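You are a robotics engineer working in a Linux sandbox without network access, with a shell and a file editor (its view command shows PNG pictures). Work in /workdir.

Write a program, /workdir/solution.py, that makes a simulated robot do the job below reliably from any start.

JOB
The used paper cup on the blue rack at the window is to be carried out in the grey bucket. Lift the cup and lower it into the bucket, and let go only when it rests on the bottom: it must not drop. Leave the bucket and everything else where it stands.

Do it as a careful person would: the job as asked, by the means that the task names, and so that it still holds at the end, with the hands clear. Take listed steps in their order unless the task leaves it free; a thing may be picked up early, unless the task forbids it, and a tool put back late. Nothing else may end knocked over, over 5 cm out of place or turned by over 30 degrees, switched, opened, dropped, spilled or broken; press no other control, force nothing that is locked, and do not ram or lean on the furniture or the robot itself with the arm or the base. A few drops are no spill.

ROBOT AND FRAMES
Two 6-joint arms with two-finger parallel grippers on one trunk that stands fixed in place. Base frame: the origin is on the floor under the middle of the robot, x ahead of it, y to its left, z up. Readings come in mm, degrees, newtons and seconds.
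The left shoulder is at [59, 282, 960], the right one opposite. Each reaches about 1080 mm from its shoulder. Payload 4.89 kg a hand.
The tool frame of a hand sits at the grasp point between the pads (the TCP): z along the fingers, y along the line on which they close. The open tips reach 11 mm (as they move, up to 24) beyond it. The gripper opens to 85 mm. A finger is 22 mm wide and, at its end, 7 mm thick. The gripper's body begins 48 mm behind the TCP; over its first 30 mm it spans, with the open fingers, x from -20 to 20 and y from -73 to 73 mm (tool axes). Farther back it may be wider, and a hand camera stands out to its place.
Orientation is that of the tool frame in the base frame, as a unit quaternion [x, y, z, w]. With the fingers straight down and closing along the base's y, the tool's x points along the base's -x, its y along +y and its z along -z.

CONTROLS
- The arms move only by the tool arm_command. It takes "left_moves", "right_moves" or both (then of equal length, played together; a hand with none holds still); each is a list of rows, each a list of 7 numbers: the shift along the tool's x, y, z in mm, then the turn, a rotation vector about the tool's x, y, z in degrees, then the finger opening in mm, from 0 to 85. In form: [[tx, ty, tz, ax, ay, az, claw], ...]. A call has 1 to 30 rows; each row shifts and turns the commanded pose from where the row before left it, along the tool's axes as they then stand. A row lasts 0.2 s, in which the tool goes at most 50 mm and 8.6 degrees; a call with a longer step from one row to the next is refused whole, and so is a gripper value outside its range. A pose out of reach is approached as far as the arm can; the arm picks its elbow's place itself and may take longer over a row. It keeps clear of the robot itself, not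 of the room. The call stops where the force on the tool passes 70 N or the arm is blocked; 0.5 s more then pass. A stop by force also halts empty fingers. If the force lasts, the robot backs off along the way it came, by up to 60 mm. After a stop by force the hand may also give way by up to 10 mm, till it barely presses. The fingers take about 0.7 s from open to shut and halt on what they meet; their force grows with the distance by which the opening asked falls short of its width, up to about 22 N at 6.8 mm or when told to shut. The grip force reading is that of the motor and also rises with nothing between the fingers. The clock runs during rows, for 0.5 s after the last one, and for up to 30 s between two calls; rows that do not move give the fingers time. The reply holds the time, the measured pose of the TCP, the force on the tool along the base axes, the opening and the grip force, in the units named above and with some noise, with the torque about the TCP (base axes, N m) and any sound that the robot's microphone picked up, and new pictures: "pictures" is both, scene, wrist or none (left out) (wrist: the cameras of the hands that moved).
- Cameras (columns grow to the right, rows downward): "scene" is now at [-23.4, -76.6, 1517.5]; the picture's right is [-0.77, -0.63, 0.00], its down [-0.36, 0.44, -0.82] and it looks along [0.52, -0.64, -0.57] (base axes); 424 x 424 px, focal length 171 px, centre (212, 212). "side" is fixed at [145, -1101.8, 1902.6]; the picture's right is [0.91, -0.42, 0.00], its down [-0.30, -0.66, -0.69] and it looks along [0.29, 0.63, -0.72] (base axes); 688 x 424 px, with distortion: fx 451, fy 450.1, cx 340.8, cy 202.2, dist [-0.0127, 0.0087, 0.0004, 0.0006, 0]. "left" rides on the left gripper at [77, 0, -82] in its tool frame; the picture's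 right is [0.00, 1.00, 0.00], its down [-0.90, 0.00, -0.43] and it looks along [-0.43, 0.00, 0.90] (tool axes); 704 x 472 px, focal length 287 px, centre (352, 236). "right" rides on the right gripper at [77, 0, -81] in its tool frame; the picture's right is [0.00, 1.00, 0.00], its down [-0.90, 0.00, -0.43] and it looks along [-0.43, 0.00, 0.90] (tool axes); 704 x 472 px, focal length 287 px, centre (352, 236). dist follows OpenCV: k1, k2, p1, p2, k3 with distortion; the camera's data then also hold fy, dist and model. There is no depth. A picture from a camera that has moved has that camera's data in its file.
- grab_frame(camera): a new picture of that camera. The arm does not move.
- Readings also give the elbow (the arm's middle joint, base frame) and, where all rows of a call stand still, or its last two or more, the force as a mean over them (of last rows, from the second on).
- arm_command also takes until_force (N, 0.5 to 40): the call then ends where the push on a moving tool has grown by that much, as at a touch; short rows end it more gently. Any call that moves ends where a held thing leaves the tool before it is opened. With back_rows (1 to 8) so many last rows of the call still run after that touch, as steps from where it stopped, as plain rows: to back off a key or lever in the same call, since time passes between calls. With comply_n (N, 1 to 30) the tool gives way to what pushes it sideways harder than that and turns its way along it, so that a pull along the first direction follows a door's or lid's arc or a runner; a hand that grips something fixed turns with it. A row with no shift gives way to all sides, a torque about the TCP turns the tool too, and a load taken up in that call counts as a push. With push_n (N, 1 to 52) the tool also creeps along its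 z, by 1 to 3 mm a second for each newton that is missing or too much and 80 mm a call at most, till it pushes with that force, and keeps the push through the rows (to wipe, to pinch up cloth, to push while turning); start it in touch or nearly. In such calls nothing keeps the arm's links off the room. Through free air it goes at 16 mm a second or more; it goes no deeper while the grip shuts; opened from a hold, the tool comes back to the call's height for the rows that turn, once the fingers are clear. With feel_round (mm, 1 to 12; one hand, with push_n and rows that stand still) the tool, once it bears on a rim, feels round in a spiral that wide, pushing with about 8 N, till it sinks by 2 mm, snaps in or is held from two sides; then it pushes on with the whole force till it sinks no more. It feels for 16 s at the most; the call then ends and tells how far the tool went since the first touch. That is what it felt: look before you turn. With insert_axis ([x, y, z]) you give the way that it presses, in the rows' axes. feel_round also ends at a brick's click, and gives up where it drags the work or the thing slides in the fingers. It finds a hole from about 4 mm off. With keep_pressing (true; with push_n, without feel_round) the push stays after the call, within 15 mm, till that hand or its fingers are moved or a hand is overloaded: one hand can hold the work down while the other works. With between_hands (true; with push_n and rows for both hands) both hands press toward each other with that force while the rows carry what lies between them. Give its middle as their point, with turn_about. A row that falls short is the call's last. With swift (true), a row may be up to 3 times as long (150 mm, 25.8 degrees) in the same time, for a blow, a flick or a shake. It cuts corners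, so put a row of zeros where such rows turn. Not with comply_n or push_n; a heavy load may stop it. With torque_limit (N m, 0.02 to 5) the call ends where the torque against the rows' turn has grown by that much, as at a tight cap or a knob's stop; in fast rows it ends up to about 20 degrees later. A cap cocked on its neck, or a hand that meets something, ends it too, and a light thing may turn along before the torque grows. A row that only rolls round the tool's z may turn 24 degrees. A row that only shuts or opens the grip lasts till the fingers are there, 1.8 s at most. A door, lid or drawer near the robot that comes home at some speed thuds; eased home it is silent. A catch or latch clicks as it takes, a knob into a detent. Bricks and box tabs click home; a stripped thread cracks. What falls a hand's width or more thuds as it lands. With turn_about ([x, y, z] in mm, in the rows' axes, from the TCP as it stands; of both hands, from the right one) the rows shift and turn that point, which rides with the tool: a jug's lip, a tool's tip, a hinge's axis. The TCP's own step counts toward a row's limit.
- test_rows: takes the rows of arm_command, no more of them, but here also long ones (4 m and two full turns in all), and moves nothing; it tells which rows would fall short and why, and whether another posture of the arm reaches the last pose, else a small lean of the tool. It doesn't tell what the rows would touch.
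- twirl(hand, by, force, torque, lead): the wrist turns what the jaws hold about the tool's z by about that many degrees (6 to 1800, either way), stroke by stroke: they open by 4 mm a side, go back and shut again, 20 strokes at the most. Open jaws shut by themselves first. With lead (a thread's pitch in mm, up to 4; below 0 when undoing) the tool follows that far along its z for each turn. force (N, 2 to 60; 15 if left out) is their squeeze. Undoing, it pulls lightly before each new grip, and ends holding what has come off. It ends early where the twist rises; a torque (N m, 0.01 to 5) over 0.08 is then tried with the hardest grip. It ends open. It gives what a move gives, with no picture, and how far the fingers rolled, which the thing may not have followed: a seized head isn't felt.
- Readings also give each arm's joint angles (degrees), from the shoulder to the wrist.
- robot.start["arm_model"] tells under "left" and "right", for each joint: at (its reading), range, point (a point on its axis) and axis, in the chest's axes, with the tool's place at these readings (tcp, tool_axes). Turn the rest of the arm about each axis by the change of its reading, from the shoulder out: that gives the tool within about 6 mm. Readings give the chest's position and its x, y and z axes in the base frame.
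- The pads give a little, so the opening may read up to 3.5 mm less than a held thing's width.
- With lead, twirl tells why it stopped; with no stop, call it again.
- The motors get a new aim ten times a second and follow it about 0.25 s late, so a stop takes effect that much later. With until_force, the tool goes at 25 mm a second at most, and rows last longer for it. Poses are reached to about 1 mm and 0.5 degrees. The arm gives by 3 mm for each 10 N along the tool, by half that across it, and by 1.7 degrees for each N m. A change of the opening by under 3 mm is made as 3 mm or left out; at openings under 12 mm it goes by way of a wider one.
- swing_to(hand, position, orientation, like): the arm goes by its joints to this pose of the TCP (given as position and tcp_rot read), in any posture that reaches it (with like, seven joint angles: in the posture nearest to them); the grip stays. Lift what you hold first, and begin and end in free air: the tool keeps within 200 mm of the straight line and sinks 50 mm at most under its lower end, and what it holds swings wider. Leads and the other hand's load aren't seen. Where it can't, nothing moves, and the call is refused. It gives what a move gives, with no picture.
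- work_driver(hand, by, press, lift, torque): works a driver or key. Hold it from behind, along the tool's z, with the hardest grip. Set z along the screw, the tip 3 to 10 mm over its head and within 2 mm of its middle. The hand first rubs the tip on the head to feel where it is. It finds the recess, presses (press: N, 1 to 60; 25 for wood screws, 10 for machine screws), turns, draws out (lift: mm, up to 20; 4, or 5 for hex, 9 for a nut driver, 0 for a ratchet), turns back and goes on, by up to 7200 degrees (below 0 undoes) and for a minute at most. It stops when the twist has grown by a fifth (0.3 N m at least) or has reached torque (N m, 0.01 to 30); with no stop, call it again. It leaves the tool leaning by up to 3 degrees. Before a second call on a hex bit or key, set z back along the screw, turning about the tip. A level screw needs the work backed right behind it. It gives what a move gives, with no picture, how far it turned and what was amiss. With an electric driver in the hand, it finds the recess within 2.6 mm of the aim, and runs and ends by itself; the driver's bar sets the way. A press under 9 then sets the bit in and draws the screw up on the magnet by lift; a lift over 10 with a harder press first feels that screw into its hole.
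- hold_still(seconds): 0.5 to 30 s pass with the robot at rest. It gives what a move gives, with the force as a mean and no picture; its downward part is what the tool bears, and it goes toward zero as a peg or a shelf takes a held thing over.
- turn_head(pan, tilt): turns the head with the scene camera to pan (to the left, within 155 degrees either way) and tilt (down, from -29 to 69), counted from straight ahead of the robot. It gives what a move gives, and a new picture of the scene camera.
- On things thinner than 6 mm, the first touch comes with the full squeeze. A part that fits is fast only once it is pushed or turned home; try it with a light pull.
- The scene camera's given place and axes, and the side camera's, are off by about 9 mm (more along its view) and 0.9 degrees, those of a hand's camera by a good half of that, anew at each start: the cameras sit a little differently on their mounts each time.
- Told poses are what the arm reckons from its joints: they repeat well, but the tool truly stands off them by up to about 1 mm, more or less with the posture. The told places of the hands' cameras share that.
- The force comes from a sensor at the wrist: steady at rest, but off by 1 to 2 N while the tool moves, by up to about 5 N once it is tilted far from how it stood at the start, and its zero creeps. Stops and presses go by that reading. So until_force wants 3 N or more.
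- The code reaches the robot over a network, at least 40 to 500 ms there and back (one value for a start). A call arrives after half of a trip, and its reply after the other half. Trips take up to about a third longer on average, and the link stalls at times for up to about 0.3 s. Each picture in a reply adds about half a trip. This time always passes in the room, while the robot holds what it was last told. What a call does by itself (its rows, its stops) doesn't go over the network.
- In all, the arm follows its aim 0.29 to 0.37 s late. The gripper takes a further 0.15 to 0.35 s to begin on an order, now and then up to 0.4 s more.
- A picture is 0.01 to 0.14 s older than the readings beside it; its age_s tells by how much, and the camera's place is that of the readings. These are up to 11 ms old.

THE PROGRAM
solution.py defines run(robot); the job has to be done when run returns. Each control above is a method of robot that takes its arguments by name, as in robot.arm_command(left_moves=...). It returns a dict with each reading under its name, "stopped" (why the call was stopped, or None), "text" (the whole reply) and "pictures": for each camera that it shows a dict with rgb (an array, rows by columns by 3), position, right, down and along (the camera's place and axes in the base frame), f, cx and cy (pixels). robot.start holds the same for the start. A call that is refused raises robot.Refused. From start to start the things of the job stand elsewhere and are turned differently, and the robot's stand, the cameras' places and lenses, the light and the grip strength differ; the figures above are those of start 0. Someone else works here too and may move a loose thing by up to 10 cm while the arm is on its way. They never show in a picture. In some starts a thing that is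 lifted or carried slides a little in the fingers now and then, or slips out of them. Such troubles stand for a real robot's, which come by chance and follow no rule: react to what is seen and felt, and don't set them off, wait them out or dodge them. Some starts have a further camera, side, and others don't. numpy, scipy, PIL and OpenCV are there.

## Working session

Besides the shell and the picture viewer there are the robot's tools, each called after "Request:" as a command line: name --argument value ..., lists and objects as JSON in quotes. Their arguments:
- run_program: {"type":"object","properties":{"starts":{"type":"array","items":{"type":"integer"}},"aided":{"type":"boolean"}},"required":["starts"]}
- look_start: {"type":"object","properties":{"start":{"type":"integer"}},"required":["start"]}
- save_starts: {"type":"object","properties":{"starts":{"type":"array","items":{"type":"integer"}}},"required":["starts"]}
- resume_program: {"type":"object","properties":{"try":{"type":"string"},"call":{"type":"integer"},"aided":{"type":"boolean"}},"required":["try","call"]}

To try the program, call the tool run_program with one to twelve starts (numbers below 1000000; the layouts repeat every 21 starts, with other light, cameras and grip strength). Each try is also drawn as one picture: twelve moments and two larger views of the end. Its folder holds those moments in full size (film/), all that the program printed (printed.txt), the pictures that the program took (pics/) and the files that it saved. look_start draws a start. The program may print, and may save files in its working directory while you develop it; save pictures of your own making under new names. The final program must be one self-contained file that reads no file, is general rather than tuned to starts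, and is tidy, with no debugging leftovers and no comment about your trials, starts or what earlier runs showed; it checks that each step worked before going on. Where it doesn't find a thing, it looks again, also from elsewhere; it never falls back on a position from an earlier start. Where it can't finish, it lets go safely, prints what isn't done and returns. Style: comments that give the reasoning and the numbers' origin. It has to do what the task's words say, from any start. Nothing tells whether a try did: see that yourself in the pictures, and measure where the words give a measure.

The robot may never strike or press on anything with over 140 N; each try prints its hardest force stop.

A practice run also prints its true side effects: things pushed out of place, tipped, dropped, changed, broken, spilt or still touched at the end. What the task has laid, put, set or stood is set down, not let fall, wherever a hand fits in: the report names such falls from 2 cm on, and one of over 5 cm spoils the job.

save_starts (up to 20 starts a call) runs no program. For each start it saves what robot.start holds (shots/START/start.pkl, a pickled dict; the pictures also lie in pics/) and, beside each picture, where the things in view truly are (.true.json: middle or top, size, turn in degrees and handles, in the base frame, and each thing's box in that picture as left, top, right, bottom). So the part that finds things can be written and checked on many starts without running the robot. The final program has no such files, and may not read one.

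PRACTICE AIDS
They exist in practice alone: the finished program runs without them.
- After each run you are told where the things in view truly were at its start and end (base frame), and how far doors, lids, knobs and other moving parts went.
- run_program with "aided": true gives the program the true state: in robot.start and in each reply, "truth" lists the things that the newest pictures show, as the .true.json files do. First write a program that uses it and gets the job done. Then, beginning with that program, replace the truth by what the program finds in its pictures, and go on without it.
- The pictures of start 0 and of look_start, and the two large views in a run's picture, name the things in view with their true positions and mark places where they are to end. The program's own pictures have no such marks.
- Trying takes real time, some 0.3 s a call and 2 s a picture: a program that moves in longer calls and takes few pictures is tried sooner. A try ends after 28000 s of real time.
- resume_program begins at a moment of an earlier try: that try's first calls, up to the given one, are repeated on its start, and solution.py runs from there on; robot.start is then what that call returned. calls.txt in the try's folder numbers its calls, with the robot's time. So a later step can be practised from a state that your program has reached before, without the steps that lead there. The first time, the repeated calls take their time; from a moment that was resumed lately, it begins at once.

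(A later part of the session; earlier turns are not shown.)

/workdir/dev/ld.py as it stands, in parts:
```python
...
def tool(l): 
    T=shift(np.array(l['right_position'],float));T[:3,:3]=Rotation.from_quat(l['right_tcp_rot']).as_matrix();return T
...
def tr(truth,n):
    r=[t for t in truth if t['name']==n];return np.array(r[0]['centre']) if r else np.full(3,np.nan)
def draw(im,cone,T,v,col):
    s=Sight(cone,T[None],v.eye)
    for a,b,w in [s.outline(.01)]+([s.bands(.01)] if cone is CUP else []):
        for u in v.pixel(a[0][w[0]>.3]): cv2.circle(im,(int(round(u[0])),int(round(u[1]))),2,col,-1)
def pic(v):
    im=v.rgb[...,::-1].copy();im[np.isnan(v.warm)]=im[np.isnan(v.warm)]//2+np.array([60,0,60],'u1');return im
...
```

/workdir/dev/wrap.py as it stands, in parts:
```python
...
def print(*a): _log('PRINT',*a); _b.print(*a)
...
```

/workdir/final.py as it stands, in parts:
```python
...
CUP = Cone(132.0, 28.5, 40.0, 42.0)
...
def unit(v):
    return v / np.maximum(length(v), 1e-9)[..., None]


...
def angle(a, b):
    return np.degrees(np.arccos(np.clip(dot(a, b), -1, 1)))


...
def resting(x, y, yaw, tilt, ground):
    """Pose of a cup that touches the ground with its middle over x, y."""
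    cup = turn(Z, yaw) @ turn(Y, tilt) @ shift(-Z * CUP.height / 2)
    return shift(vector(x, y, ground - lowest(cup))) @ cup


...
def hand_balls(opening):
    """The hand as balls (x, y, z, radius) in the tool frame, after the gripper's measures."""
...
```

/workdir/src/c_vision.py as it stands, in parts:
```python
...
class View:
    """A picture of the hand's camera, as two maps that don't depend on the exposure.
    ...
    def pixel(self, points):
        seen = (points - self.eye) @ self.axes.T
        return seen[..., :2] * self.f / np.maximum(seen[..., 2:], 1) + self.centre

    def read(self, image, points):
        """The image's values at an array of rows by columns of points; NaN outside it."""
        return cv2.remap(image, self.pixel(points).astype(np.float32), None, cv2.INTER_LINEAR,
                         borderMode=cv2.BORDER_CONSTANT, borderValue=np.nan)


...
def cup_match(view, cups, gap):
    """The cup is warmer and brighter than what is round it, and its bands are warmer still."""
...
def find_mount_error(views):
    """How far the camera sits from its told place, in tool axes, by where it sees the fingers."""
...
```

```bash
cd /workdir && cat src/f_job.py
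```

```text
# ---------------------------------------------------------------- acting

def measured(readings, side):
    pose = shift(np.array(readings[side + "_position"], float))
    pose[:3, :3] = Rotation.from_quat(readings[side + "_tcp_rot"]).as_matrix()
    return pose


class Hand:
    """The right hand with its camera."""

    def __init__(self, robot):
        self.robot, self.readings = robot, robot.start
        self.opening = WIDE_OPEN
        self.cup = None  # the cup's pose in the tool frame while it is held
        self.slipped = False  # whether the last hold ended by a slip
        self.mount_error, self.mount_match = np.zeros(3), 0.45

    @property
    def pose(self):
        return measured(self.readings, "right")

    def command(self, moves, **options):
        """Runs rows at the present opening; tells whether they ended at an expected touch."""
        rows = np.c_[moves, np.full(len(moves), self.opening)].tolist()
        for first in range(0, len(rows), 30):
            try:
                self.readings = self.robot.arm_command(right_moves=rows[first:first + 30], **options)
            except self.robot.Refused as refusal:
                raise Setback(f"a move was refused: {refusal}")
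            stopped = self.readings["stopped"]
            if stopped and "left the tool" in stopped:
                self.cup, self.slipped = None, True
                raise Setback("the cup slipped out of the fingers")
            if stopped and "force on the tool changed" in stopped:
                return True
            if stopped:
                raise Setback(stopped)
        return False

    def move(self, poses, careful=False):
        """Goes through the poses. A careful move is slow and ends at a touch of 5 N."""
        options = {"until_force": 5} if careful else {}
        if self.command(steps(route([self.pose, *poses], 30)), **options):
            raise Setback("the hand touched something on its way")
        miss = steps(np.array([self.pose, poses[-1]]))[0]
        if length(miss[:3]) > 6 or length(miss[3:]) > 3:
            raise Setback("the arm fell short of its aim")

    def grip(self, opening):
        """Sets the opening and waits till the fingers, which start late, are at rest."""
        self.opening = opening
        self.command(np.zeros((3, 6)))
        for _ in range(4):
            before = self.readings["right_gripper_width"]
            self.readings = self.robot.hold_still(seconds=0.5)
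            if abs(self.readings["right_gripper_width"] - before) < 0.6:
                break

    def check_hold(self):
        """Empty jaws shut to 0, or stay at their opening with next to no force.
        On the cup's curved wall they stay 5 to 7 mm apart."""
        if self.readings["right_gripper_width"] < 2 or self.readings["right_gripper_force"] < 0.7:
            self.cup, self.slipped = None, True
            raise Setback("the cup is not in the hand")

    def shoot(self):
        return self.robot.grab_frame(camera="right")["pictures"]["right"], self.pose

    def view(self, shot, hide_cup=False):
        balls = hand_balls(self.readings["right_gripper_width"])
        return View(*shot, self.mount_error, with_cup(balls, self.cup if hide_cup else None))

    def calibrate(self, shots):
        """Corrects the camera's place by shots with the fingers wide open, if they show them better."""
        error, match = find_mount_error([View(*shot, np.zeros(3), np.zeros((0, 4))) for shot in shots])
        if match > self.mount_match:
            self.mount_error, self.mount_match = error, match


class Job:
    ATTEMPTS = 8
    DEPTH_DOUBT = 22.0  # how far the bottom may be from where the pictures put it
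    # Where to look from: the target's and the camera's heading, from that of the head, and the slant.
    LOOKOUTS = ((0, 0, 41), (0, 40, 33), (0, -25, 33), (35, 35, 41), (-35, -35, 41))

    def __init__(self, robot):
        self.robot, self.hand = robot, Hand(robot)
        self.space = self.pick = None
        self.way_out = []  # poses that lead from a tight place up into free air

    def park_left_arm(self):
        """Up clear of the things on the rack, then beside its shoulder, out of the right arm's way."""
        start, aside = measured(self.hand.readings, "left"), vector(250, 600, 1420)
        if length(place(start) - aside) < 30:
            return
        corners = [place(start), np.maximum(place(start), (-np.inf, -np.inf, aside[2])), aside]
        points = np.vstack([np.linspace(a, b, int(length(b - a) / 40) + 2)[:-1]
                            for a, b in zip(corners, corners[1:])] + [aside])
        moves = steps(shift(points - place(start)) @ start)
        rows = np.c_[moves, np.full(len(moves), WIDE_OPEN)].tolist()
        self.hand.readings = self.robot.arm_command(left_moves=rows)
        if length(place(measured(self.hand.readings, "left")) - aside) >= 30:
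            raise Setback("the left arm did not get out of the way")

    def travel(self, goal):
        hand = self.hand
        if self.space is None:
            hand.move([goal])
        else:
            way, clear = plan_travel(self.space, hand.pose, goal, hand.opening, hand.cup)
            hand.move(way, careful=not clear)

    def go_down(self, way):
        """From the top of a way, carefully down to its last pose but one."""
        self.way_out = list(way[::-1])
        self.hand.move(way[:-1], careful=True)

    def clear_off(self):
        """Back into free air, the way that was planned."""
        higher = [pose for pose in self.way_out if place(pose)[2] > place(self.hand.pose)[2] + 3]
        if higher:
            self.hand.move(higher)
        self.way_out = []

    def shoot_row(self, target, toward, slant, distance):
        poses = plan_views(self.space, target, toward, slant, distance)
        self.travel(poses[0])
        shots = [self.hand.shoot()]
        for pose in poses[1:]:
            self.hand.move([pose])
            shots.append(self.hand.shoot())
        return shots

    def overviews(self):
        """Targets and rows of shots from one lookout after another, 520 mm above a working height."""
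        ahead = self.robot.start["head pan, tilt"][0]
        for aside, toward, slant in self.LOOKOUTS:
            target = 650 * level(ahead + aside) + (SHOULDER[2] + 40) * Z
            yield target, self.shoot_row(target, ahead + toward, slant, 520 / np.cos(np.radians(slant)))

    def survey(self):
        """Finds rack, bucket and cup from afar, maps what is round the cup, and returns the cup's pose."""
        hand = self.hand
        hand.opening = WIDE_OPEN
        bucket, cup, far_points = None, None, np.zeros((0, 3))
        for target, shots in self.overviews():
            hand.calibrate(shots)
            views = [hand.view(shot) for shot in shots]
            far_points = np.vstack([far_points, stereo_points(views)])
            rack = rack_height(far_points)
            if rack is not None and bucket is None:
                bucket, bucket_view = find_bucket(views, rack, target, 600), views[1]
            if rack is not None and cup is None:
                cup = find_cup(views, rack, target, 600)
            if bucket is not None:
                self.space = Space(far_points, rack, bucket, cup)
                if cup is not None:
                    break
        else:
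            raise Setback("the bucket is not in sight" if bucket is None else "the cup is not in sight")

        toward = heading(middle(cup) - SHOULDER) - 25
        views = [hand.view(shot) for shot in self.shoot_row(middle(cup), toward, 24, 430)]
        points = stereo_points(views)
        rack = rack_height(points[(length(points - middle(cup)) < 300) & (np.abs(points[:, 2] - rack) < 30)]) or rack
        cup = find_cup(views, rack, middle(cup), 150)
        if cup is None:
            raise Setback("the cup is not where it seemed to be")
        bucket = refit_bucket([bucket_view, *views], rack, bucket)
        # Near the cup only the closer, finer points count.
        points = np.vstack([points, far_points[length((far_points - middle(cup))[:, :2]) > 220]])
        self.space = Space(points, rack, bucket, cup)
        return cup

    def take(self, planned, pick):
        """Closes in on the cup in three stages, with a look at each, grips it and lifts it."""
        hand, cup = self.hand, planned
        hand.opening = pick.grasp.opening
        self.travel(pick.way_in[0])
        self.go_down(pick.way_in)
        for back in (APPROACH, APPROACH / 2, 0):
            for _ in range(4):
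                correction = cup @ np.linalg.inv(planned)
                self.way_out = list(correction @ pick.way_in[::-1])
                hand.move([correction @ pick.tool @ shift(-back * Z)], careful=True)
                before, cup = cup, track_cup(hand.view(hand.shoot()), cup)
                if cup is None or length(middle(cup) - middle(planned)) > 20:
                    raise Setback("the cup has been moved")
                if length(middle(cup) - middle(before)) < 3:
                    break
            else:
                raise Setback("the cup does not keep still")
        # The close look gives the rack's height better than the stereo did.
        self.space.rack = self.space.bucket[2, 3] = lowest(cup)
        self.pick = pick._replace(way_out=correction @ pick.way_out)
        hand.grip(pick.grasp.hold)
        hand.check_hold()
        hand.cup, hand.slipped = np.linalg.inv(pick.grasp.pose), False
        self.way_out = list(self.pick.way_out)
        hand.move(self.way_out[1:3], careful=True)
        hand.check_hold()
        if find_held_cup(hand.view(hand.shoot()), hand.cup) is None:
            self.set_down(self.pick.way_out[2::-1])
            self.way_out = list(self.pick.way_out)
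            raise Setback("the cup sits askew in the hand")
        self.clear_off()

    def set_down(self, way):
        """Takes the held cup down a way until it bears on what is under it, lets go and clears off."""
        hand, rest = self.hand, way[-1]
        self.go_down(way)
        hand.check_hold()
        # A touch that comes again at the same height is no noise of the force sensor.
        for _ in range(4):
            before = place(hand.pose)
            # At 10 mm a second the arm's lag presses only a few newtons past the touch.
            path = between(hand.pose, shift(-self.DEPTH_DOUBT * Z) @ rest, 2)
            if not hand.command(steps(path), until_force=3):
                raise Setback("the cup met no bottom")
            if length(place(hand.pose) - before) < 3:
                break
        else:
            raise Setback("the cup does not come to rest")
        if place(hand.pose)[2] > place(rest)[2] + self.DEPTH_DOUBT:
            raise Setback("the hand was stopped above the bottom")
        # The hand eases off after a touch; a millimetre on, the cup bears on the bottom again.
        hand.command(steps(np.array([hand.pose, shift(-Z) @ hand.pose])))
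        hand.cup = None
        hand.grip(self.pick.grasp.opening)
        self.clear_off()

    def shift_cup(self, cup):
        """Lays a cup whose ends can't be reached down again where its foot is free."""
        pick = plan_pick(self.space, cup, SIDE_GRASPS)
        way = None if pick is None else plan_shift(self.space, cup, pick)
        if way is None:
            raise Setback("there is no room for the hand at the cup")
        self.take(cup, pick)
        self.travel(way[0])
        self.set_down(way)

    def fetch_cup(self):
        for _ in range(3):
            cup = self.survey()
            pick = plan_pick(self.space, cup, END_GRASPS)
            if pick is not None:
                return self.take(cup, pick)
            self.shift_cup(cup)
        raise Setback("neither end of the cup can be reached")

    def refind_bucket(self):
        for target, shots in self.overviews():
            bucket = find_bucket([self.hand.view(shot, hide_cup=True) for shot in shots],
                                 self.space.rack, target, 600)
            if bucket is not None:
                return bucket
        raise Setback("the bucket is not in sight")

    def look_into_bucket(self):
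        hand = self.hand
        self.travel(plan_peek(self.space, hand.pose, hand.opening, hand.cup))
        return hand.shoot()

    def lower_into_bucket(self):
        """Carries the cup over the bucket, checks where both are, and sets the cup down in it."""
        hand, space = self.hand, self.space
        for _ in range(4):
            shot = self.look_into_bucket()
            hand.check_hold()
            cup = find_held_cup(hand.view(shot), hand.cup)
            # Smaller changes than these are within the error of the match.
            if cup is not None and (length(middle(cup) - middle(hand.cup)) > 10
                                    or angle(axis(cup), axis(hand.cup)) > 7):
                hand.cup = cup
            before, seen = space.bucket, find_bottom(hand.view(shot, hide_cup=True), space.bucket)
            space.bucket = self.refind_bucket() if seen is None else seen
            if seen is not None and length(place(seen) - place(before)) < 25:
                break
        else:
            raise Setback("the bucket does not keep its place")
        way = plan_descent(space, hand.cup, self.pick.grasp.opening)
        if way is None:
            raise Setback("the hand does not fit into the bucket")
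        self.travel(way[0])
        self.set_down(way)

    def cup_is_in_bucket(self):
        return find_cup_inside(self.hand.view(self.look_into_bucket()), self.space.bucket) is not None

    def attempt(self):
        """Goes on from wherever things stand, until the cup shows in the bucket."""
        hand = self.hand
        self.park_left_arm()
        was_in_hand = hand.cup is None and self.pick is not None
        if was_in_hand:
            hand.grip(max(hand.opening, self.pick.grasp.opening))
        self.clear_off()
        if was_in_hand and self.cup_is_in_bucket():
            return
        if hand.cup is None:
            self.fetch_cup()
        self.lower_into_bucket()
        if not self.cup_is_in_bucket():
            raise Setback("the cup does not show in the bucket")

    def do(self):
        for _ in range(self.ATTEMPTS):
            try:
                return self.attempt()
            except Setback as setback:
                print(f"Setback: {setback}.")
        self.clear_off()
        if self.hand.cup is not None:
            self.travel(self.pick.way_out[-1])
            self.set_down(self.pick.way_out[::-1])
        raise Setback("too many setbacks")


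def run(robot):
    job = Job(robot)
    try:
        job.do()
    except (Setback, robot.Refused) as reason:
        print(f"Not done: the cup is not in the bucket ({reason}).")
    else:
        print("Not done as asked: the cup is in the bucket, but it slipped from the fingers."
              if job.hand.slipped else "The cup rests on the bottom of the bucket.")
```

```bash
cd /workdir && cut -c1-230 runs/016_start12/log.txt | head -60; echo; cut -c1-230 runs/016_start17/log.txt | head -40; cat /tmp/t11.py
```

```text
  #1 3.1 attempt>park_left_arm>f 0 [357.0, -151.8, 1425.6] F [-0.2, 0.3, -0.3] w 85.3 0.2 q [22, 1, 0, 43, 44, 90, 23] 
  #2 4.9 move>command>f 5 [307.1, -49.6, 1485.9] F [0.3, 0.1, -0.6] w 85.3 0.1 q [50, -3, 0, 50, 71, 112, 45] 
  #3 pic shoot_row>shoot>f [('paper cup', [579.0, 238.0, 1036.0], 0), ('bucket', [778.0, -107.0, 1102.0], 0)]
  #4 6.2 move>command>f 2 [306.4, 9.9, 1488.8] F [0.7, 0.6, -0.5] w 85.3 0.1 q [56, 6, 0, 40, 67, 114, 50] 
  #5 pic shoot_row>shoot>f [('paper cup', [579.0, 238.0, 1036.0], 0), ('bucket', [778.0, -107.0, 1102.0], 0)]
  #6 7.8 move>command>f 3 [304.0, 69.2, 1490.9] F [-0.2, 0.0, -0.6] w 85.3 0.0 q [60, 17, 0, 24, 60, 116, 55] 
  #7 pic shoot_row>shoot>f [('paper cup', [579.0, 238.0, 1036.0], 0), ('bucket', [778.0, -107.0, 1102.0], 0)]
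    find_mount_error (array([ 1. , -0.1,  3.3]), 0.84) 0.1s
    rack_height 969.6 0.0s
    find_bucket [ 782.1 -109.2 1035.6] t0 h0 0.62 | [ 782.1 -109.3 1035.6] t0 h0 0.62 | [ 735.8 -103.3 1035.6] t0 h0 0.40
    find_cup [ 582.5  238.9 1035.6] t0 h0 0.86 | [ 617.4  259.8 1035.6] t180 h0 0.40 | [ 613.7  257.4 1004.7] t84 h32 0.35
    front_edge (1.0, 468) 0.1s
    plan_travel (1, True) 0.0s
  #8 12.4 move>command>f 10 [554.2, 170.3, 1398.3] F [-0.4, 1.6, 0.4] w 85.3 0.1 q [39, 20, 0, 49, 115, 88, 15] 
  #9 pic shoot_row>shoot>f [('paper cup', [579.0, 238.0, 1036.0], 0), ('bucket', [778.0, -107.0, 1102.0], 0)]
  #10 13.9 move>command>f 2 [524.6, 221.5, 1410.3] F [0.0, 0.9, 0.4] w 85.3 0.0 q [45, 26, 0, 38, 109, 91, 19] 
  #11 pic shoot_row>shoot>f [('paper cup', [579.0, 238.0, 1036.0], 0), ('bucket', [778.0, -107.0, 1102.0], 0)]
  #12 15.3 move>command>f 2 [495.5, 270.1, 1423.3] F [-0.4, 0.8, 0.4] w 85.3 0.1 q [50, 34, 0, 24, 103, 95, 22] 
  #13 pic shoot_row>shoot>f [('paper cup', [579.0, 238.0, 1036.0], 0), ('bucket', [778.0, -107.0, 1102.0], 0)]
    rack_height 970.0 0.0s
    find_cup [ 582.8  241.1 1036. ] t0 h0 0.40 | [ 662.9  359.2 1005. ] t84 h-111 0.27 | [ 655.   299.4 1005. ] t84 h-134 0.20
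PRINT Setback: the cup is not where it seemed to be.
    plan_travel (1, True) 0.0s
  #14 19.8 move>command>f 13 [308.6, -49.6, 1485.0] F [-0.1, 0.7, -1.0] w 85.3 0.1 q [50, -4, 0, 51, 71, 111, 45] 
  #15 pic shoot_row>shoot>f [('paper cup', [579.0, 238.0, 1036.0], 0), ('bucket', [778.0, -107.0, 1102.0], 0)]
  #16 21.3 move>command>f 2 [305.2, 9.7, 1488.9] F [-0.1, 0.9, -0.2] w 85.3 0.0 q [56, 6, 0, 40, 67, 114, 51] 
  #17 pic shoot_row>shoot>f [('paper cup', [579.0, 238.0, 1036.0], 0), ('bucket', [778.0, -107.0, 1102.0], 0)]
  #18 22.9 move>command>f 3 [303.6, 69.6, 1491.1] F [0.0, 0.6, -0.6] w 85.3 0.0 q [60, 17, 0, 24, 61, 115, 55] 
  #19 pic shoot_row>shoot>f [('paper cup', [579.0, 238.0, 1036.0], 0), ('bucket', [778.0, -107.0, 1102.0], 0)]
    find_mount_error (array([ 1. , -0. ,  3.4]), 0.74) 0.1s
    rack_height 972.6 0.0s
    find_bucket [ 777.  -107.4 1038.6] t0 h0 0.65 | [ 727.2 -102.  1038.6] t0 h0 0.36 | [ 570.7 -480.9 1038.6] t0 h0 0.27
    find_cup [ 580.3  237.5 1038.6] t0 h0 0.86 | [ 615.2  258.9 1038.6] t180 h0 0.40 | [ 611.5  256.2 1007.7] t84 h32 0.35
    front_edge (0.5, 465) 0.1s
    plan_travel (1, True) 0.0s
  #20 27.6 move>command>f 10 [552.8, 166.8, 1401.4] F [-0.8, 1.2, 0.3] w 85.3 0.1 q [39, 20, 0, 49, 114, 88, 15] 
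  #21 pic shoot_row>shoot>f [('paper cup', [579.0, 238.0, 1036.0], 0), ('bucket', [778.0, -107.0, 1102.0], 0)]
  #22 29.1 move>command>f 3 [522.6, 219.2, 1413.6] F [-0.6, 1.2, 0.5] w 85.3 0.1 q [45, 26, 0, 39, 110, 91, 19] 
  #23 pic shoot_row>shoot>f [('paper cup', [579.0, 238.0, 1036.0], 0), ('bucket', [778.0, -107.0, 1102.0], 0)]
  #24 30.5 move>command>f 2 [493.6, 268.5, 1426.6] F [-0.1, 0.7, 0.1] w 85.3 0.0 q [50, 34, 0, 24, 102, 95, 23] 
  #25 pic shoot_row>shoot>f [('paper cup', [579.0, 238.0, 1036.0], 0), ('bucket', [778.0, -107.0, 1102.0], 0)]
    rack_height 970.1 0.0s
    find_cup [ 616.2  362.2 1005.2] t84 h25 0.24 | [ 648.5  299.6 1005.2] t84 h-116 0.20 | [ 606.4  308.5 1036.1] t0 h0 0.16
PRINT Setback: the cup is not where it seemed to be.
    plan_travel (1, True) 0.0s
  #26 34.9 move>command>f 13 [307.4, -48.3, 1484.9] F [0.1, 1.1, -0.7] w 85.3 0.0 q [51, -3, 0, 51, 71, 112, 45] 
  #27 pic shoot_row>shoot>f [('paper cup', [579.0, 238.0, 1036.0], 0), ('bucket', [778.0, -107.0, 1102.0], 0)]
  #28 36.3 move>command>f 2 [304.0, 9.6, 1489.5] F [-0.1, 0.4, -0.6] w 85.3 0.0 q [56, 6, 0, 39, 66, 114, 51] 
  #29 pic shoot_row>shoot>f [('paper cup', [579.0, 238.0, 1036.0], 0), ('bucket', [778.0, -107.0, 1102.0], 0)]
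  #30 37.9 move>command>f 3 [304.2, 69.5, 1491.8] F [-0.4, 0.0, -0.5] w 85.3 0.1 q [60, 17, 0, 24, 60, 115, 54] 
  #31 pic shoot_row>shoot>f [('paper cup', [579.0, 238.0, 1036.0], 0), ('bucket', [778.0, -107.0, 1102.0], 0)]
    find_mount_error (array([ 1.5, -0.3,  2.8]), 0.72) 0.1s
    rack_height 970.7 0.0s
    find_bucket [ 780.5 -108.7 1036.7] t0 h0 0.63 | [ 734.2 -101.  1036.7] t0 h0 0.40 | [ 578.5 -482.1 1036.7] t0 h0 0.28
    find_cup [ 581.6  238.3 1036.7] t0 h0 0.86 | [ 616.8  259.6 1036.7] t180 h0 0.41 | [ 613.   257.1 1005.7] t84 h31 0.35
    front_edge (-0.5, 450) 0.1s
    plan_travel (1, True) 0.0s
  #32 42.6 move>command>f 10 [554.7, 169.8, 1399.9] F [-0.4, 1.1, 0.2] w 85.3 0.0 q [39, 20, 0, 49, 115, 88, 15] 
  #33 pic shoot_row>shoot>f [('paper cup', [579.0, 238.0, 1036.0], 0), ('bucket', [778.0, -107.0, 1102.0], 0)]
  #34 44.0 move>command>f 2 [523.4, 219.5, 1410.8] F [0.2, 1.3, 0.1] w 85.3 0.2 q [45, 26, 0, 39, 110, 91, 19] 

  #1 3.5 attempt>park_left_arm>f 0 [335.9, -194.7, 1425.1] F [-0.7, -0.3, -0.3] w 85.2 0.1 q [17, -5, 0, 49, 43, 90, 17] 
  #2 5.5 move>command>f 5 [291.6, -108.1, 1488.7] F [0.7, -1.0, 0.4] w 85.2 0.1 q [49, -6, 0, 49, 60, 115, 54] 
  #3 pic shoot_row>shoot>f [('paper cup', [665.0, 164.0, 1036.0], 0), ('bucket', [718.0, -146.0, 1102.0], 0)]
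  #4 7.9 move>command>f 3 [300.9, -48.8, 1488.1] F [1.0, -0.6, 0.0] w 85.2 0.1 q [54, 3, 0, 40, 57, 116, 59] 
  #5 pic shoot_row>shoot>f [('paper cup', [665.0, 164.0, 1036.0], 0), ('bucket', [718.0, -146.0, 1102.0], 0)]
  #6 10.5 move>command>f 3 [310.8, 10.1, 1488.4] F [1.2, -0.6, 0.4] w 85.2 0.1 q [57, 14, 0, 25, 52, 117, 63] 
  #7 pic shoot_row>shoot>f [('paper cup', [665.0, 164.0, 1036.0], 0), ('bucket', [718.0, -146.0, 1102.0], 0)]
    find_mount_error (array([-0. ,  2. ,  1.5]), 0.88) 0.1s
    rack_height 964.9 0.0s
    find_bucket [ 719.6 -149.7 1030.9] t0 h0 0.59 | [ 723.8 -153.2 1030.9] t0 h0 0.57 | [ 727.3 -151.6 1030.9] t0 h0 0.55
    find_cup [ 665.3  165.  1030.9] t0 h0 0.86 | [ 706.6  183.1 1030.9] t180 h0 0.36 | [ 702.7  177.7 1000. ] t84 h20 0.36
    front_edge (0.5, 513) 0.1s
    plan_travel (1, True) 0.0s
  #8 16.4 move>command>f 12 [627.3, 100.1, 1391.6] F [0.7, -0.1, 1.5] w 85.2 0.0 q [32, 21, 0, 48, 113, 88, 15] 
  #9 pic shoot_row>shoot>f [('paper cup', [665.0, 164.0, 1036.0], 0), ('bucket', [718.0, -146.0, 1102.0], 0)]
  #10 18.5 move>command>f 2 [605.1, 153.6, 1404.0] F [0.5, -0.4, 1.5] w 85.2 0.0 q [37, 26, 0, 39, 108, 92, 19] 
  #11 pic shoot_row>shoot>f [('paper cup', [665.0, 164.0, 1036.0], 0), ('bucket', [718.0, -146.0, 1102.0], 0)]
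  #12 20.9 move>command>f 3 [583.1, 208.6, 1414.9] F [1.0, 0.1, 1.2] w 85.2 0.1 q [42, 34, 0, 23, 101, 95, 23] 
  #13 pic shoot_row>shoot>f [('paper cup', [665.0, 164.0, 1036.0], 0), ('bucket', [718.0, -146.0, 1102.0], 0)]
    rack_height 966.2 0.0s
    find_cup [ 667.   165.1 1032.2] t0 h0 0.48 | [ 717.6  232.5 1001.3] t84 h110 0.26 | [ 711.7  276.9 1001.3] t84 h-31 0.23
PRINT Setback: the cup is not where it seemed to be.
    plan_travel (1, True) 0.0s
  #14 26.5 move>command>f 15 [291.5, -107.1, 1489.5] F [1.2, -0.6, 0.6] w 85.2 0.0 q [49, -5, 0, 49, 60, 116, 54] 
  #15 pic shoot_row>shoot>f [('paper cup', [665.0, 164.0, 1036.0], 0), ('bucket', [718.0, -146.0, 1102.0], 0)]
  #16 28.6 move>command>f 2 [301.1, -48.4, 1488.4] F [0.9, -0.5, 0.6] w 85.2 0.0 q [54, 4, 0, 39, 57, 116, 60] 
  #17 pic shoot_row>shoot>f [('paper cup', [665.0, 164.0, 1036.0], 0), ('bucket', [718.0, -146.0, 1102.0], 0)]
  #18 30.9 move>command>f 2 [311.1, 10.5, 1488.1] F [1.0, -0.7, 0.4] w 85.2 0.0 q [57, 14, 0, 26, 53, 117, 63] 
  #19 pic shoot_row>shoot>f [('paper cup', [665.0, 164.0, 1036.0], 0), ('bucket', [718.0, -146.0, 1102.0], 0)]
    find_mount_error (array([0. , 2.5, 1.8]), 0.92) 0.1s
    rack_height 965.1 0.0s
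    find_bucket [ 720.3 -149.8 1031.1] t0 h0 0.60 | [ 725.4 -151.8 1031.1] t0 h0 0.57 | [ 724.4 -154.6 1031.1] t0 h0 0.56
    find_cup [ 665.   165.3 1031.1] t0 h0 0.86 | [ 706.   183.3 1031.1] t180 h0 0.36 | [ 702.3  177.8 1000.1] t84 h20 0.36
    front_edge (0.0, 505) 0.2s
    plan_travel (1, True) 0.0s
  #20 36.8 move>command>f 12 [626.4, 99.8, 1393.0] F [1.3, -0.4, 0.8] w 85.2 0.2 q [32, 21, 0, 48, 113, 88, 15] 
  #21 pic shoot_row>shoot>f [('paper cup', [665.0, 164.0, 1036.0], 0), ('bucket', [718.0, -146.0, 1102.0], 0)]
  #22 39.0 move>command>f 2 [605.3, 153.9, 1403.6] F [1.1, 0.1, 1.4] w 85.2 0.0 q [37, 26, 0, 38, 108, 92, 19] 
  #23 pic shoot_row>shoot>f [('paper cup', [665.0, 164.0, 1036.0], 0), ('bucket', [718.0, -146.0, 1102.0], 0)]
  #24 41.5 move>command>f 3 [582.1, 208.3, 1415.4] F [1.3, -0.3, 1.3] w 85.2 0.0 q [42, 34, 0, 23, 101, 95, 22] 
exec(open('/workdir/dev/ld.py').read())
def rows(folder,n=2):
    start,calls=pickle.load(open(folder+'/rec.pkl','rb'));last=start;shots=[]
    for nm,k,r in calls:
        if nm=='grab_frame': shots.append((r['pictures']['right'],tool(last)))
        else: last=r
        if len(shots)==3*n: break
    return shots
out={}
for f in sorted(glob.glob('/workdir/runs/01[345]_start*'),key=lambda f:int(f.split('start')[1])):
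    sh=rows(f);e,m=find_mount_error([View(*s,np.zeros(3),np.zeros((0,4))) for s in sh[:3]])
    vs=[View(*s,e,hand_balls(85)) for s in sh]
    txt=''
    for V in (vs[:3],vs[3:]):
        p=stereo_points(V)
        c,l=np.histogram(p[:,2],np.arange(660,1260,4));c=np.convolve(c,np.ones(3),'same');pk=[]
        c2=c.copy()
        for _ in range(3):
            i=np.argmax(c2);pk.append((int(l[i]+2),int(c2[i])));c2[max(i-6,0):i+7]=0
        txt+=f' {pk} |'
    print(f[-8:],round(m,2),txt)
```

```bash
cd /workdir && cat > /tmp/t15.py <<'E'
exec(open('/workdir/dev/ld.py').read())
def rows(folder,n=2):
    start,calls=pickle.load(open(folder+'/rec.pkl','rb'));last=start;shots=[]
    for nm,k,r in calls:
        if nm=='grab_frame': shots.append((r['pictures']['right'],tool(last)));truth=r['truth']
        else: last=r
        if len(shots)==3*n: break
    return shots,truth
ims=[]
for s in (12,17,19):
    sh,truth=rows(f'/workdir/runs/016_start{s}');e,m=find_mount_error([View(*x,np.zeros(3),np.zeros((0,4))) for x in sh[:3]])
    vs=[View(*x,e,hand_balls(85)) for x in sh]
    c=tr(truth,'paper cup');T=resting(c[0],c[1],0.,0.,970.)
    row=[]
    for v in vs[3:]:
        print(s,cup_match(v,T[None],2.5),angle(unit(v.eye-c),Z))
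        im=pic(v);u=v.pixel(c).astype(int)
        im2=im.copy();draw(im2,CUP,T,v,(0,0,255))
        cr=lambda a:cv2.resize(np.pad(a,((100,100),(100,100),(0,0)))[u[1]+20:u[1]+180,u[0]+20:u[0]+180],None,fx=2.5,fy=2.5)
        row+=[cr(im)]
    row+=[cr(im2)]
    ims.append(np.hstack(row))
cv2.imwrite('/tmp/a.png',np.vstack(ims))
E
python3 /tmp/t15.py
```

```text
12 [0.4] 25.41804163625719Traceback (most recent call last):
  File "/tmp/t15.py", line 20, in <module>
    row+=[cr(im)]
          ~~^^^^
  File "/tmp/t15.py", line 19, in <lambda>
    cr=lambda a:cv2.resize(np.pad(a,((100,100),(100,100),(0,0)))[u[1]+20:u[1]+180,u[0]+20:u[0]+180],None,fx=2.5,fy=2.5)
                ~~~~~~~~~~^^^^^^^^^^^^^^^^^^^^^^^^^^^^^^^^^^^^^^^^^^^^^^^^^^^^^^^^^^^^^^^^^^^^^^^^^^^^^^^^^^^^^^^^^^^^^
cv2.error: OpenCV(4.12.0) /io/opencv/modules/imgproc/src/resize.cpp:4208: error: (-215:Assertion failed) !ssize.empty() in function 'resize'
```

View /tmp/a.png

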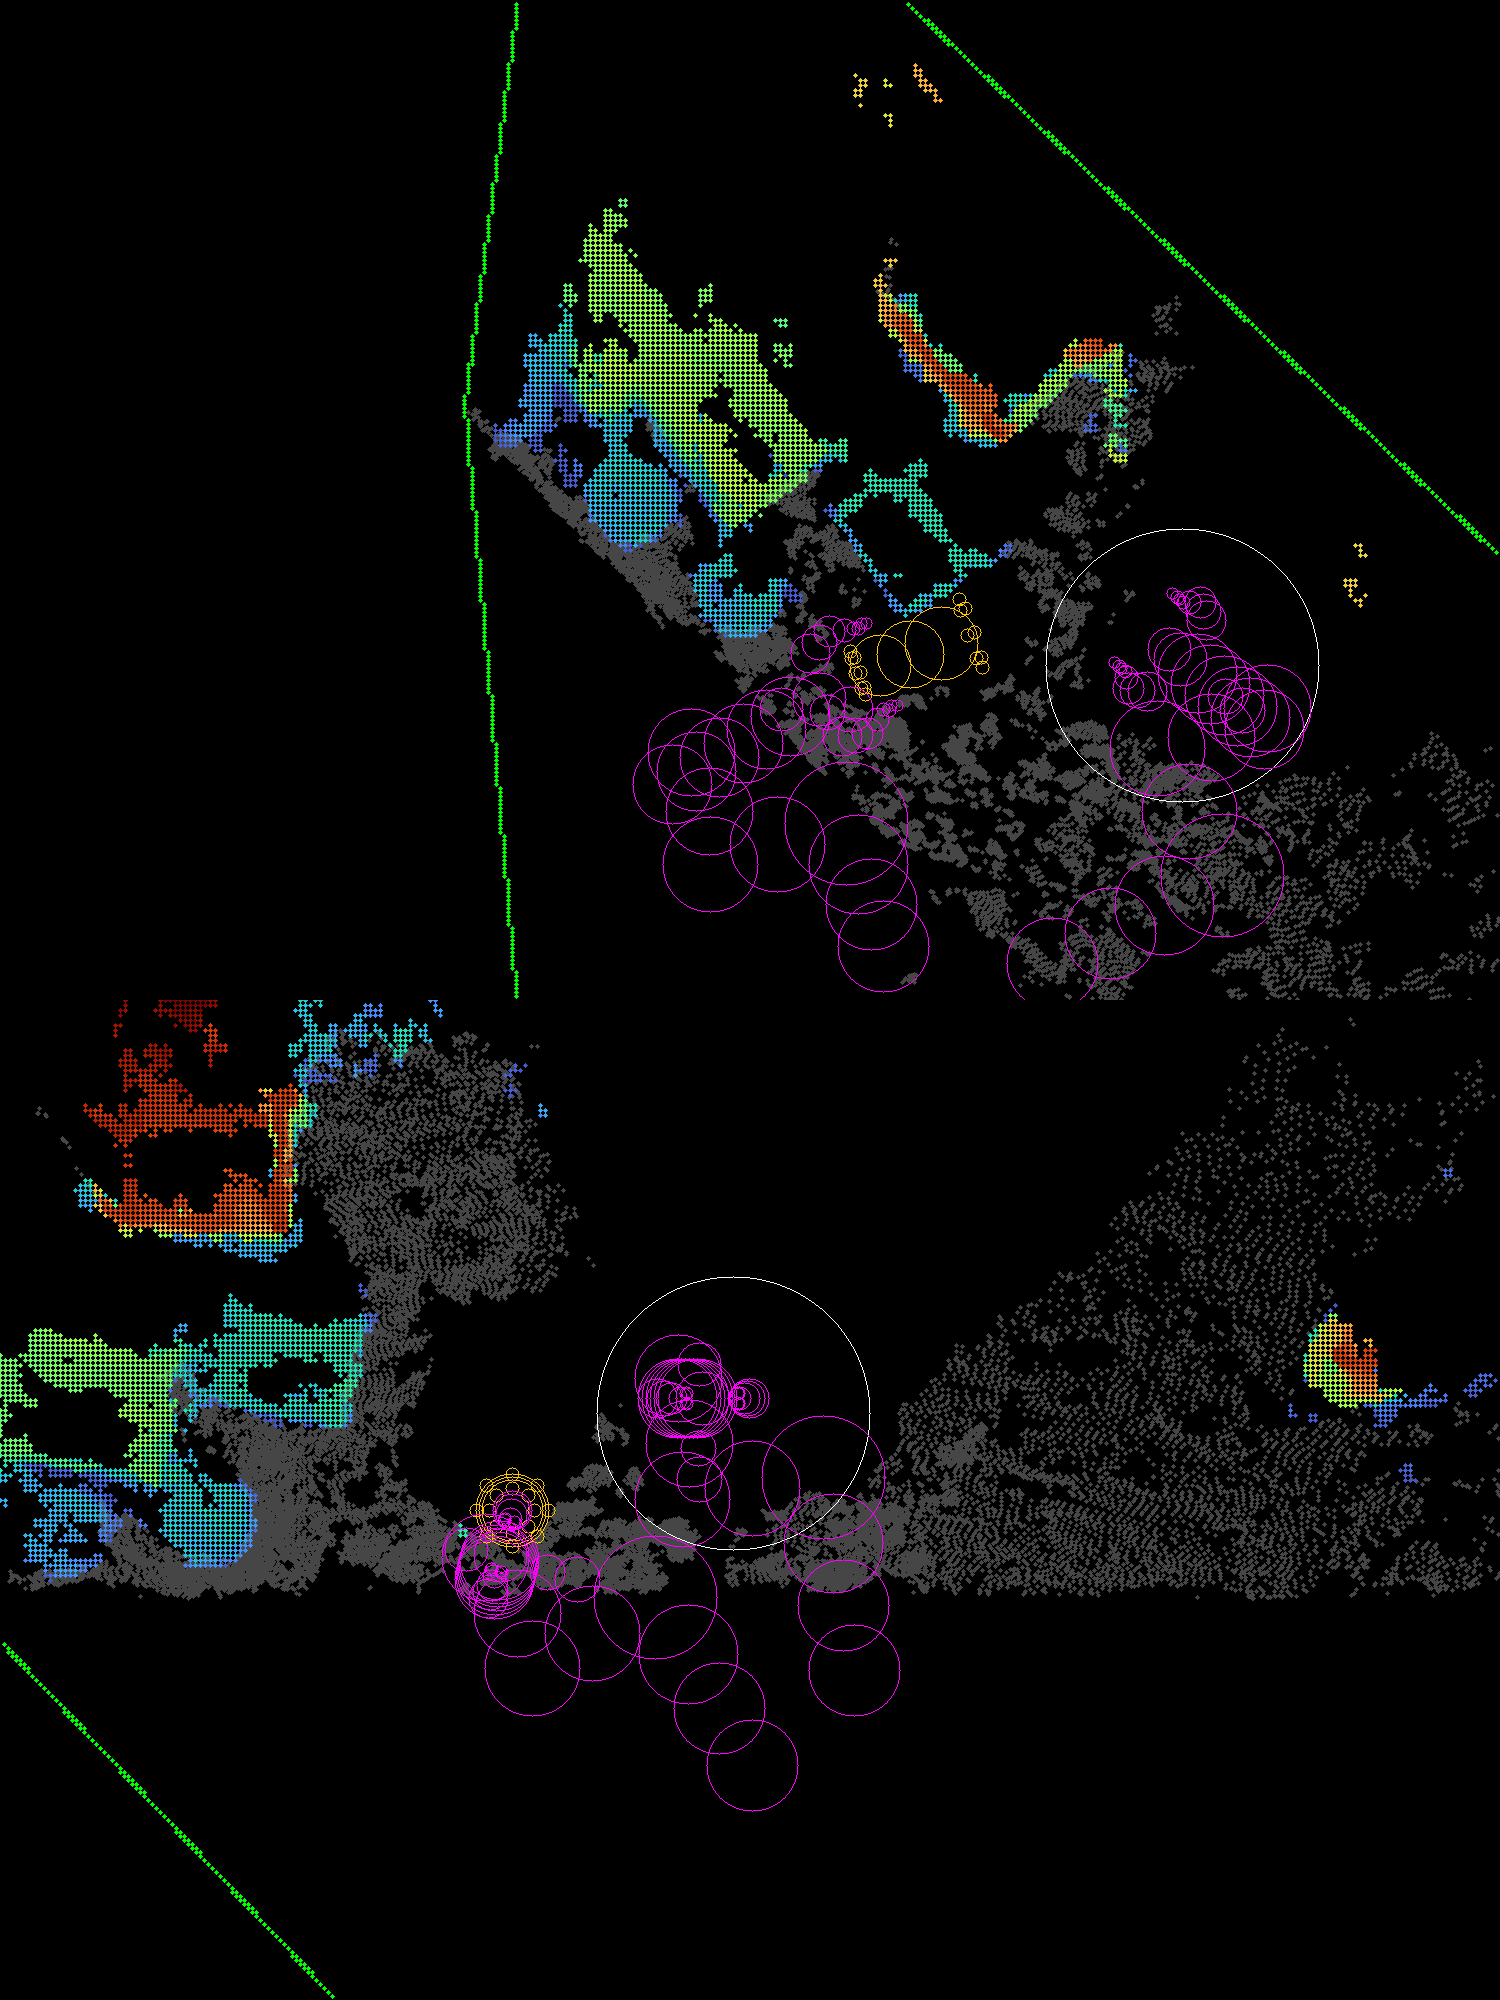

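```bash
cd /workdir && cat > /tmp/t15.py <<'E'
exec(open('/workdir/dev/ld.py').read())
def rows(folder,n=2):
    start,calls=pickle.load(open(folder+'/rec.pkl','rb'));last=start;shots=[]
    for nm,k,r in calls:
        if nm=='grab_frame': shots.append((r['pictures']['right'],tool(last)));truth=r['truth']
        else: last=r
        if len(shots)==3*n: break
    return shots,truth
ims=[]
for s in (12,17,19):
    sh,truth=rows(f'/workdir/runs/016_start{s}');e,m=find_mount_error([View(*x,np.zeros(3),np.zeros((0,4))) for x in sh[:3]])
    vs=[View(*x,e,hand_balls(85)) for x in sh]
    c=tr(truth,'paper cup');T=resting(c[0],c[1],0.,0.,970.)
    row=[]
    for v in vs[3:]:
        print(s,cup_match(v,T[None],2.5),angle(unit(v.eye-c),Z),v.pixel(c))
        im=pic(v);draw(im,CUP,T,v,(0,0,255))
        row+=[cv2.resize(im,None,fx=.75,fy=.75)]
    ims.append(np.hstack(row))
cv2.imwrite('/tmp/a.png',np.vstack(ims))
E
python3 /tmp/t15.py
```

```text
12 [0.4] 25.41804163625719 [318.8 -53.1]
12 [0.4] 23.825019896091955 [259.1 -47.7]
12 [0.4] 24.880426380012295 [200.3 -51.6]
17 [0.5] 25.858864850033807 [320.  -31.3]
17 [0.5] 24.48600671865842 [262.1 -31.1]
17 [0.4] 25.5715862078938 [203.  -30.9]
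19 [0.5] 25.175082782324957 [329.1 -26.7]
19 [0.5] 23.699328737575126 [268.4 -26. ]
19 [0.3] 24.709628711345314 [210.1 -22.5]
```

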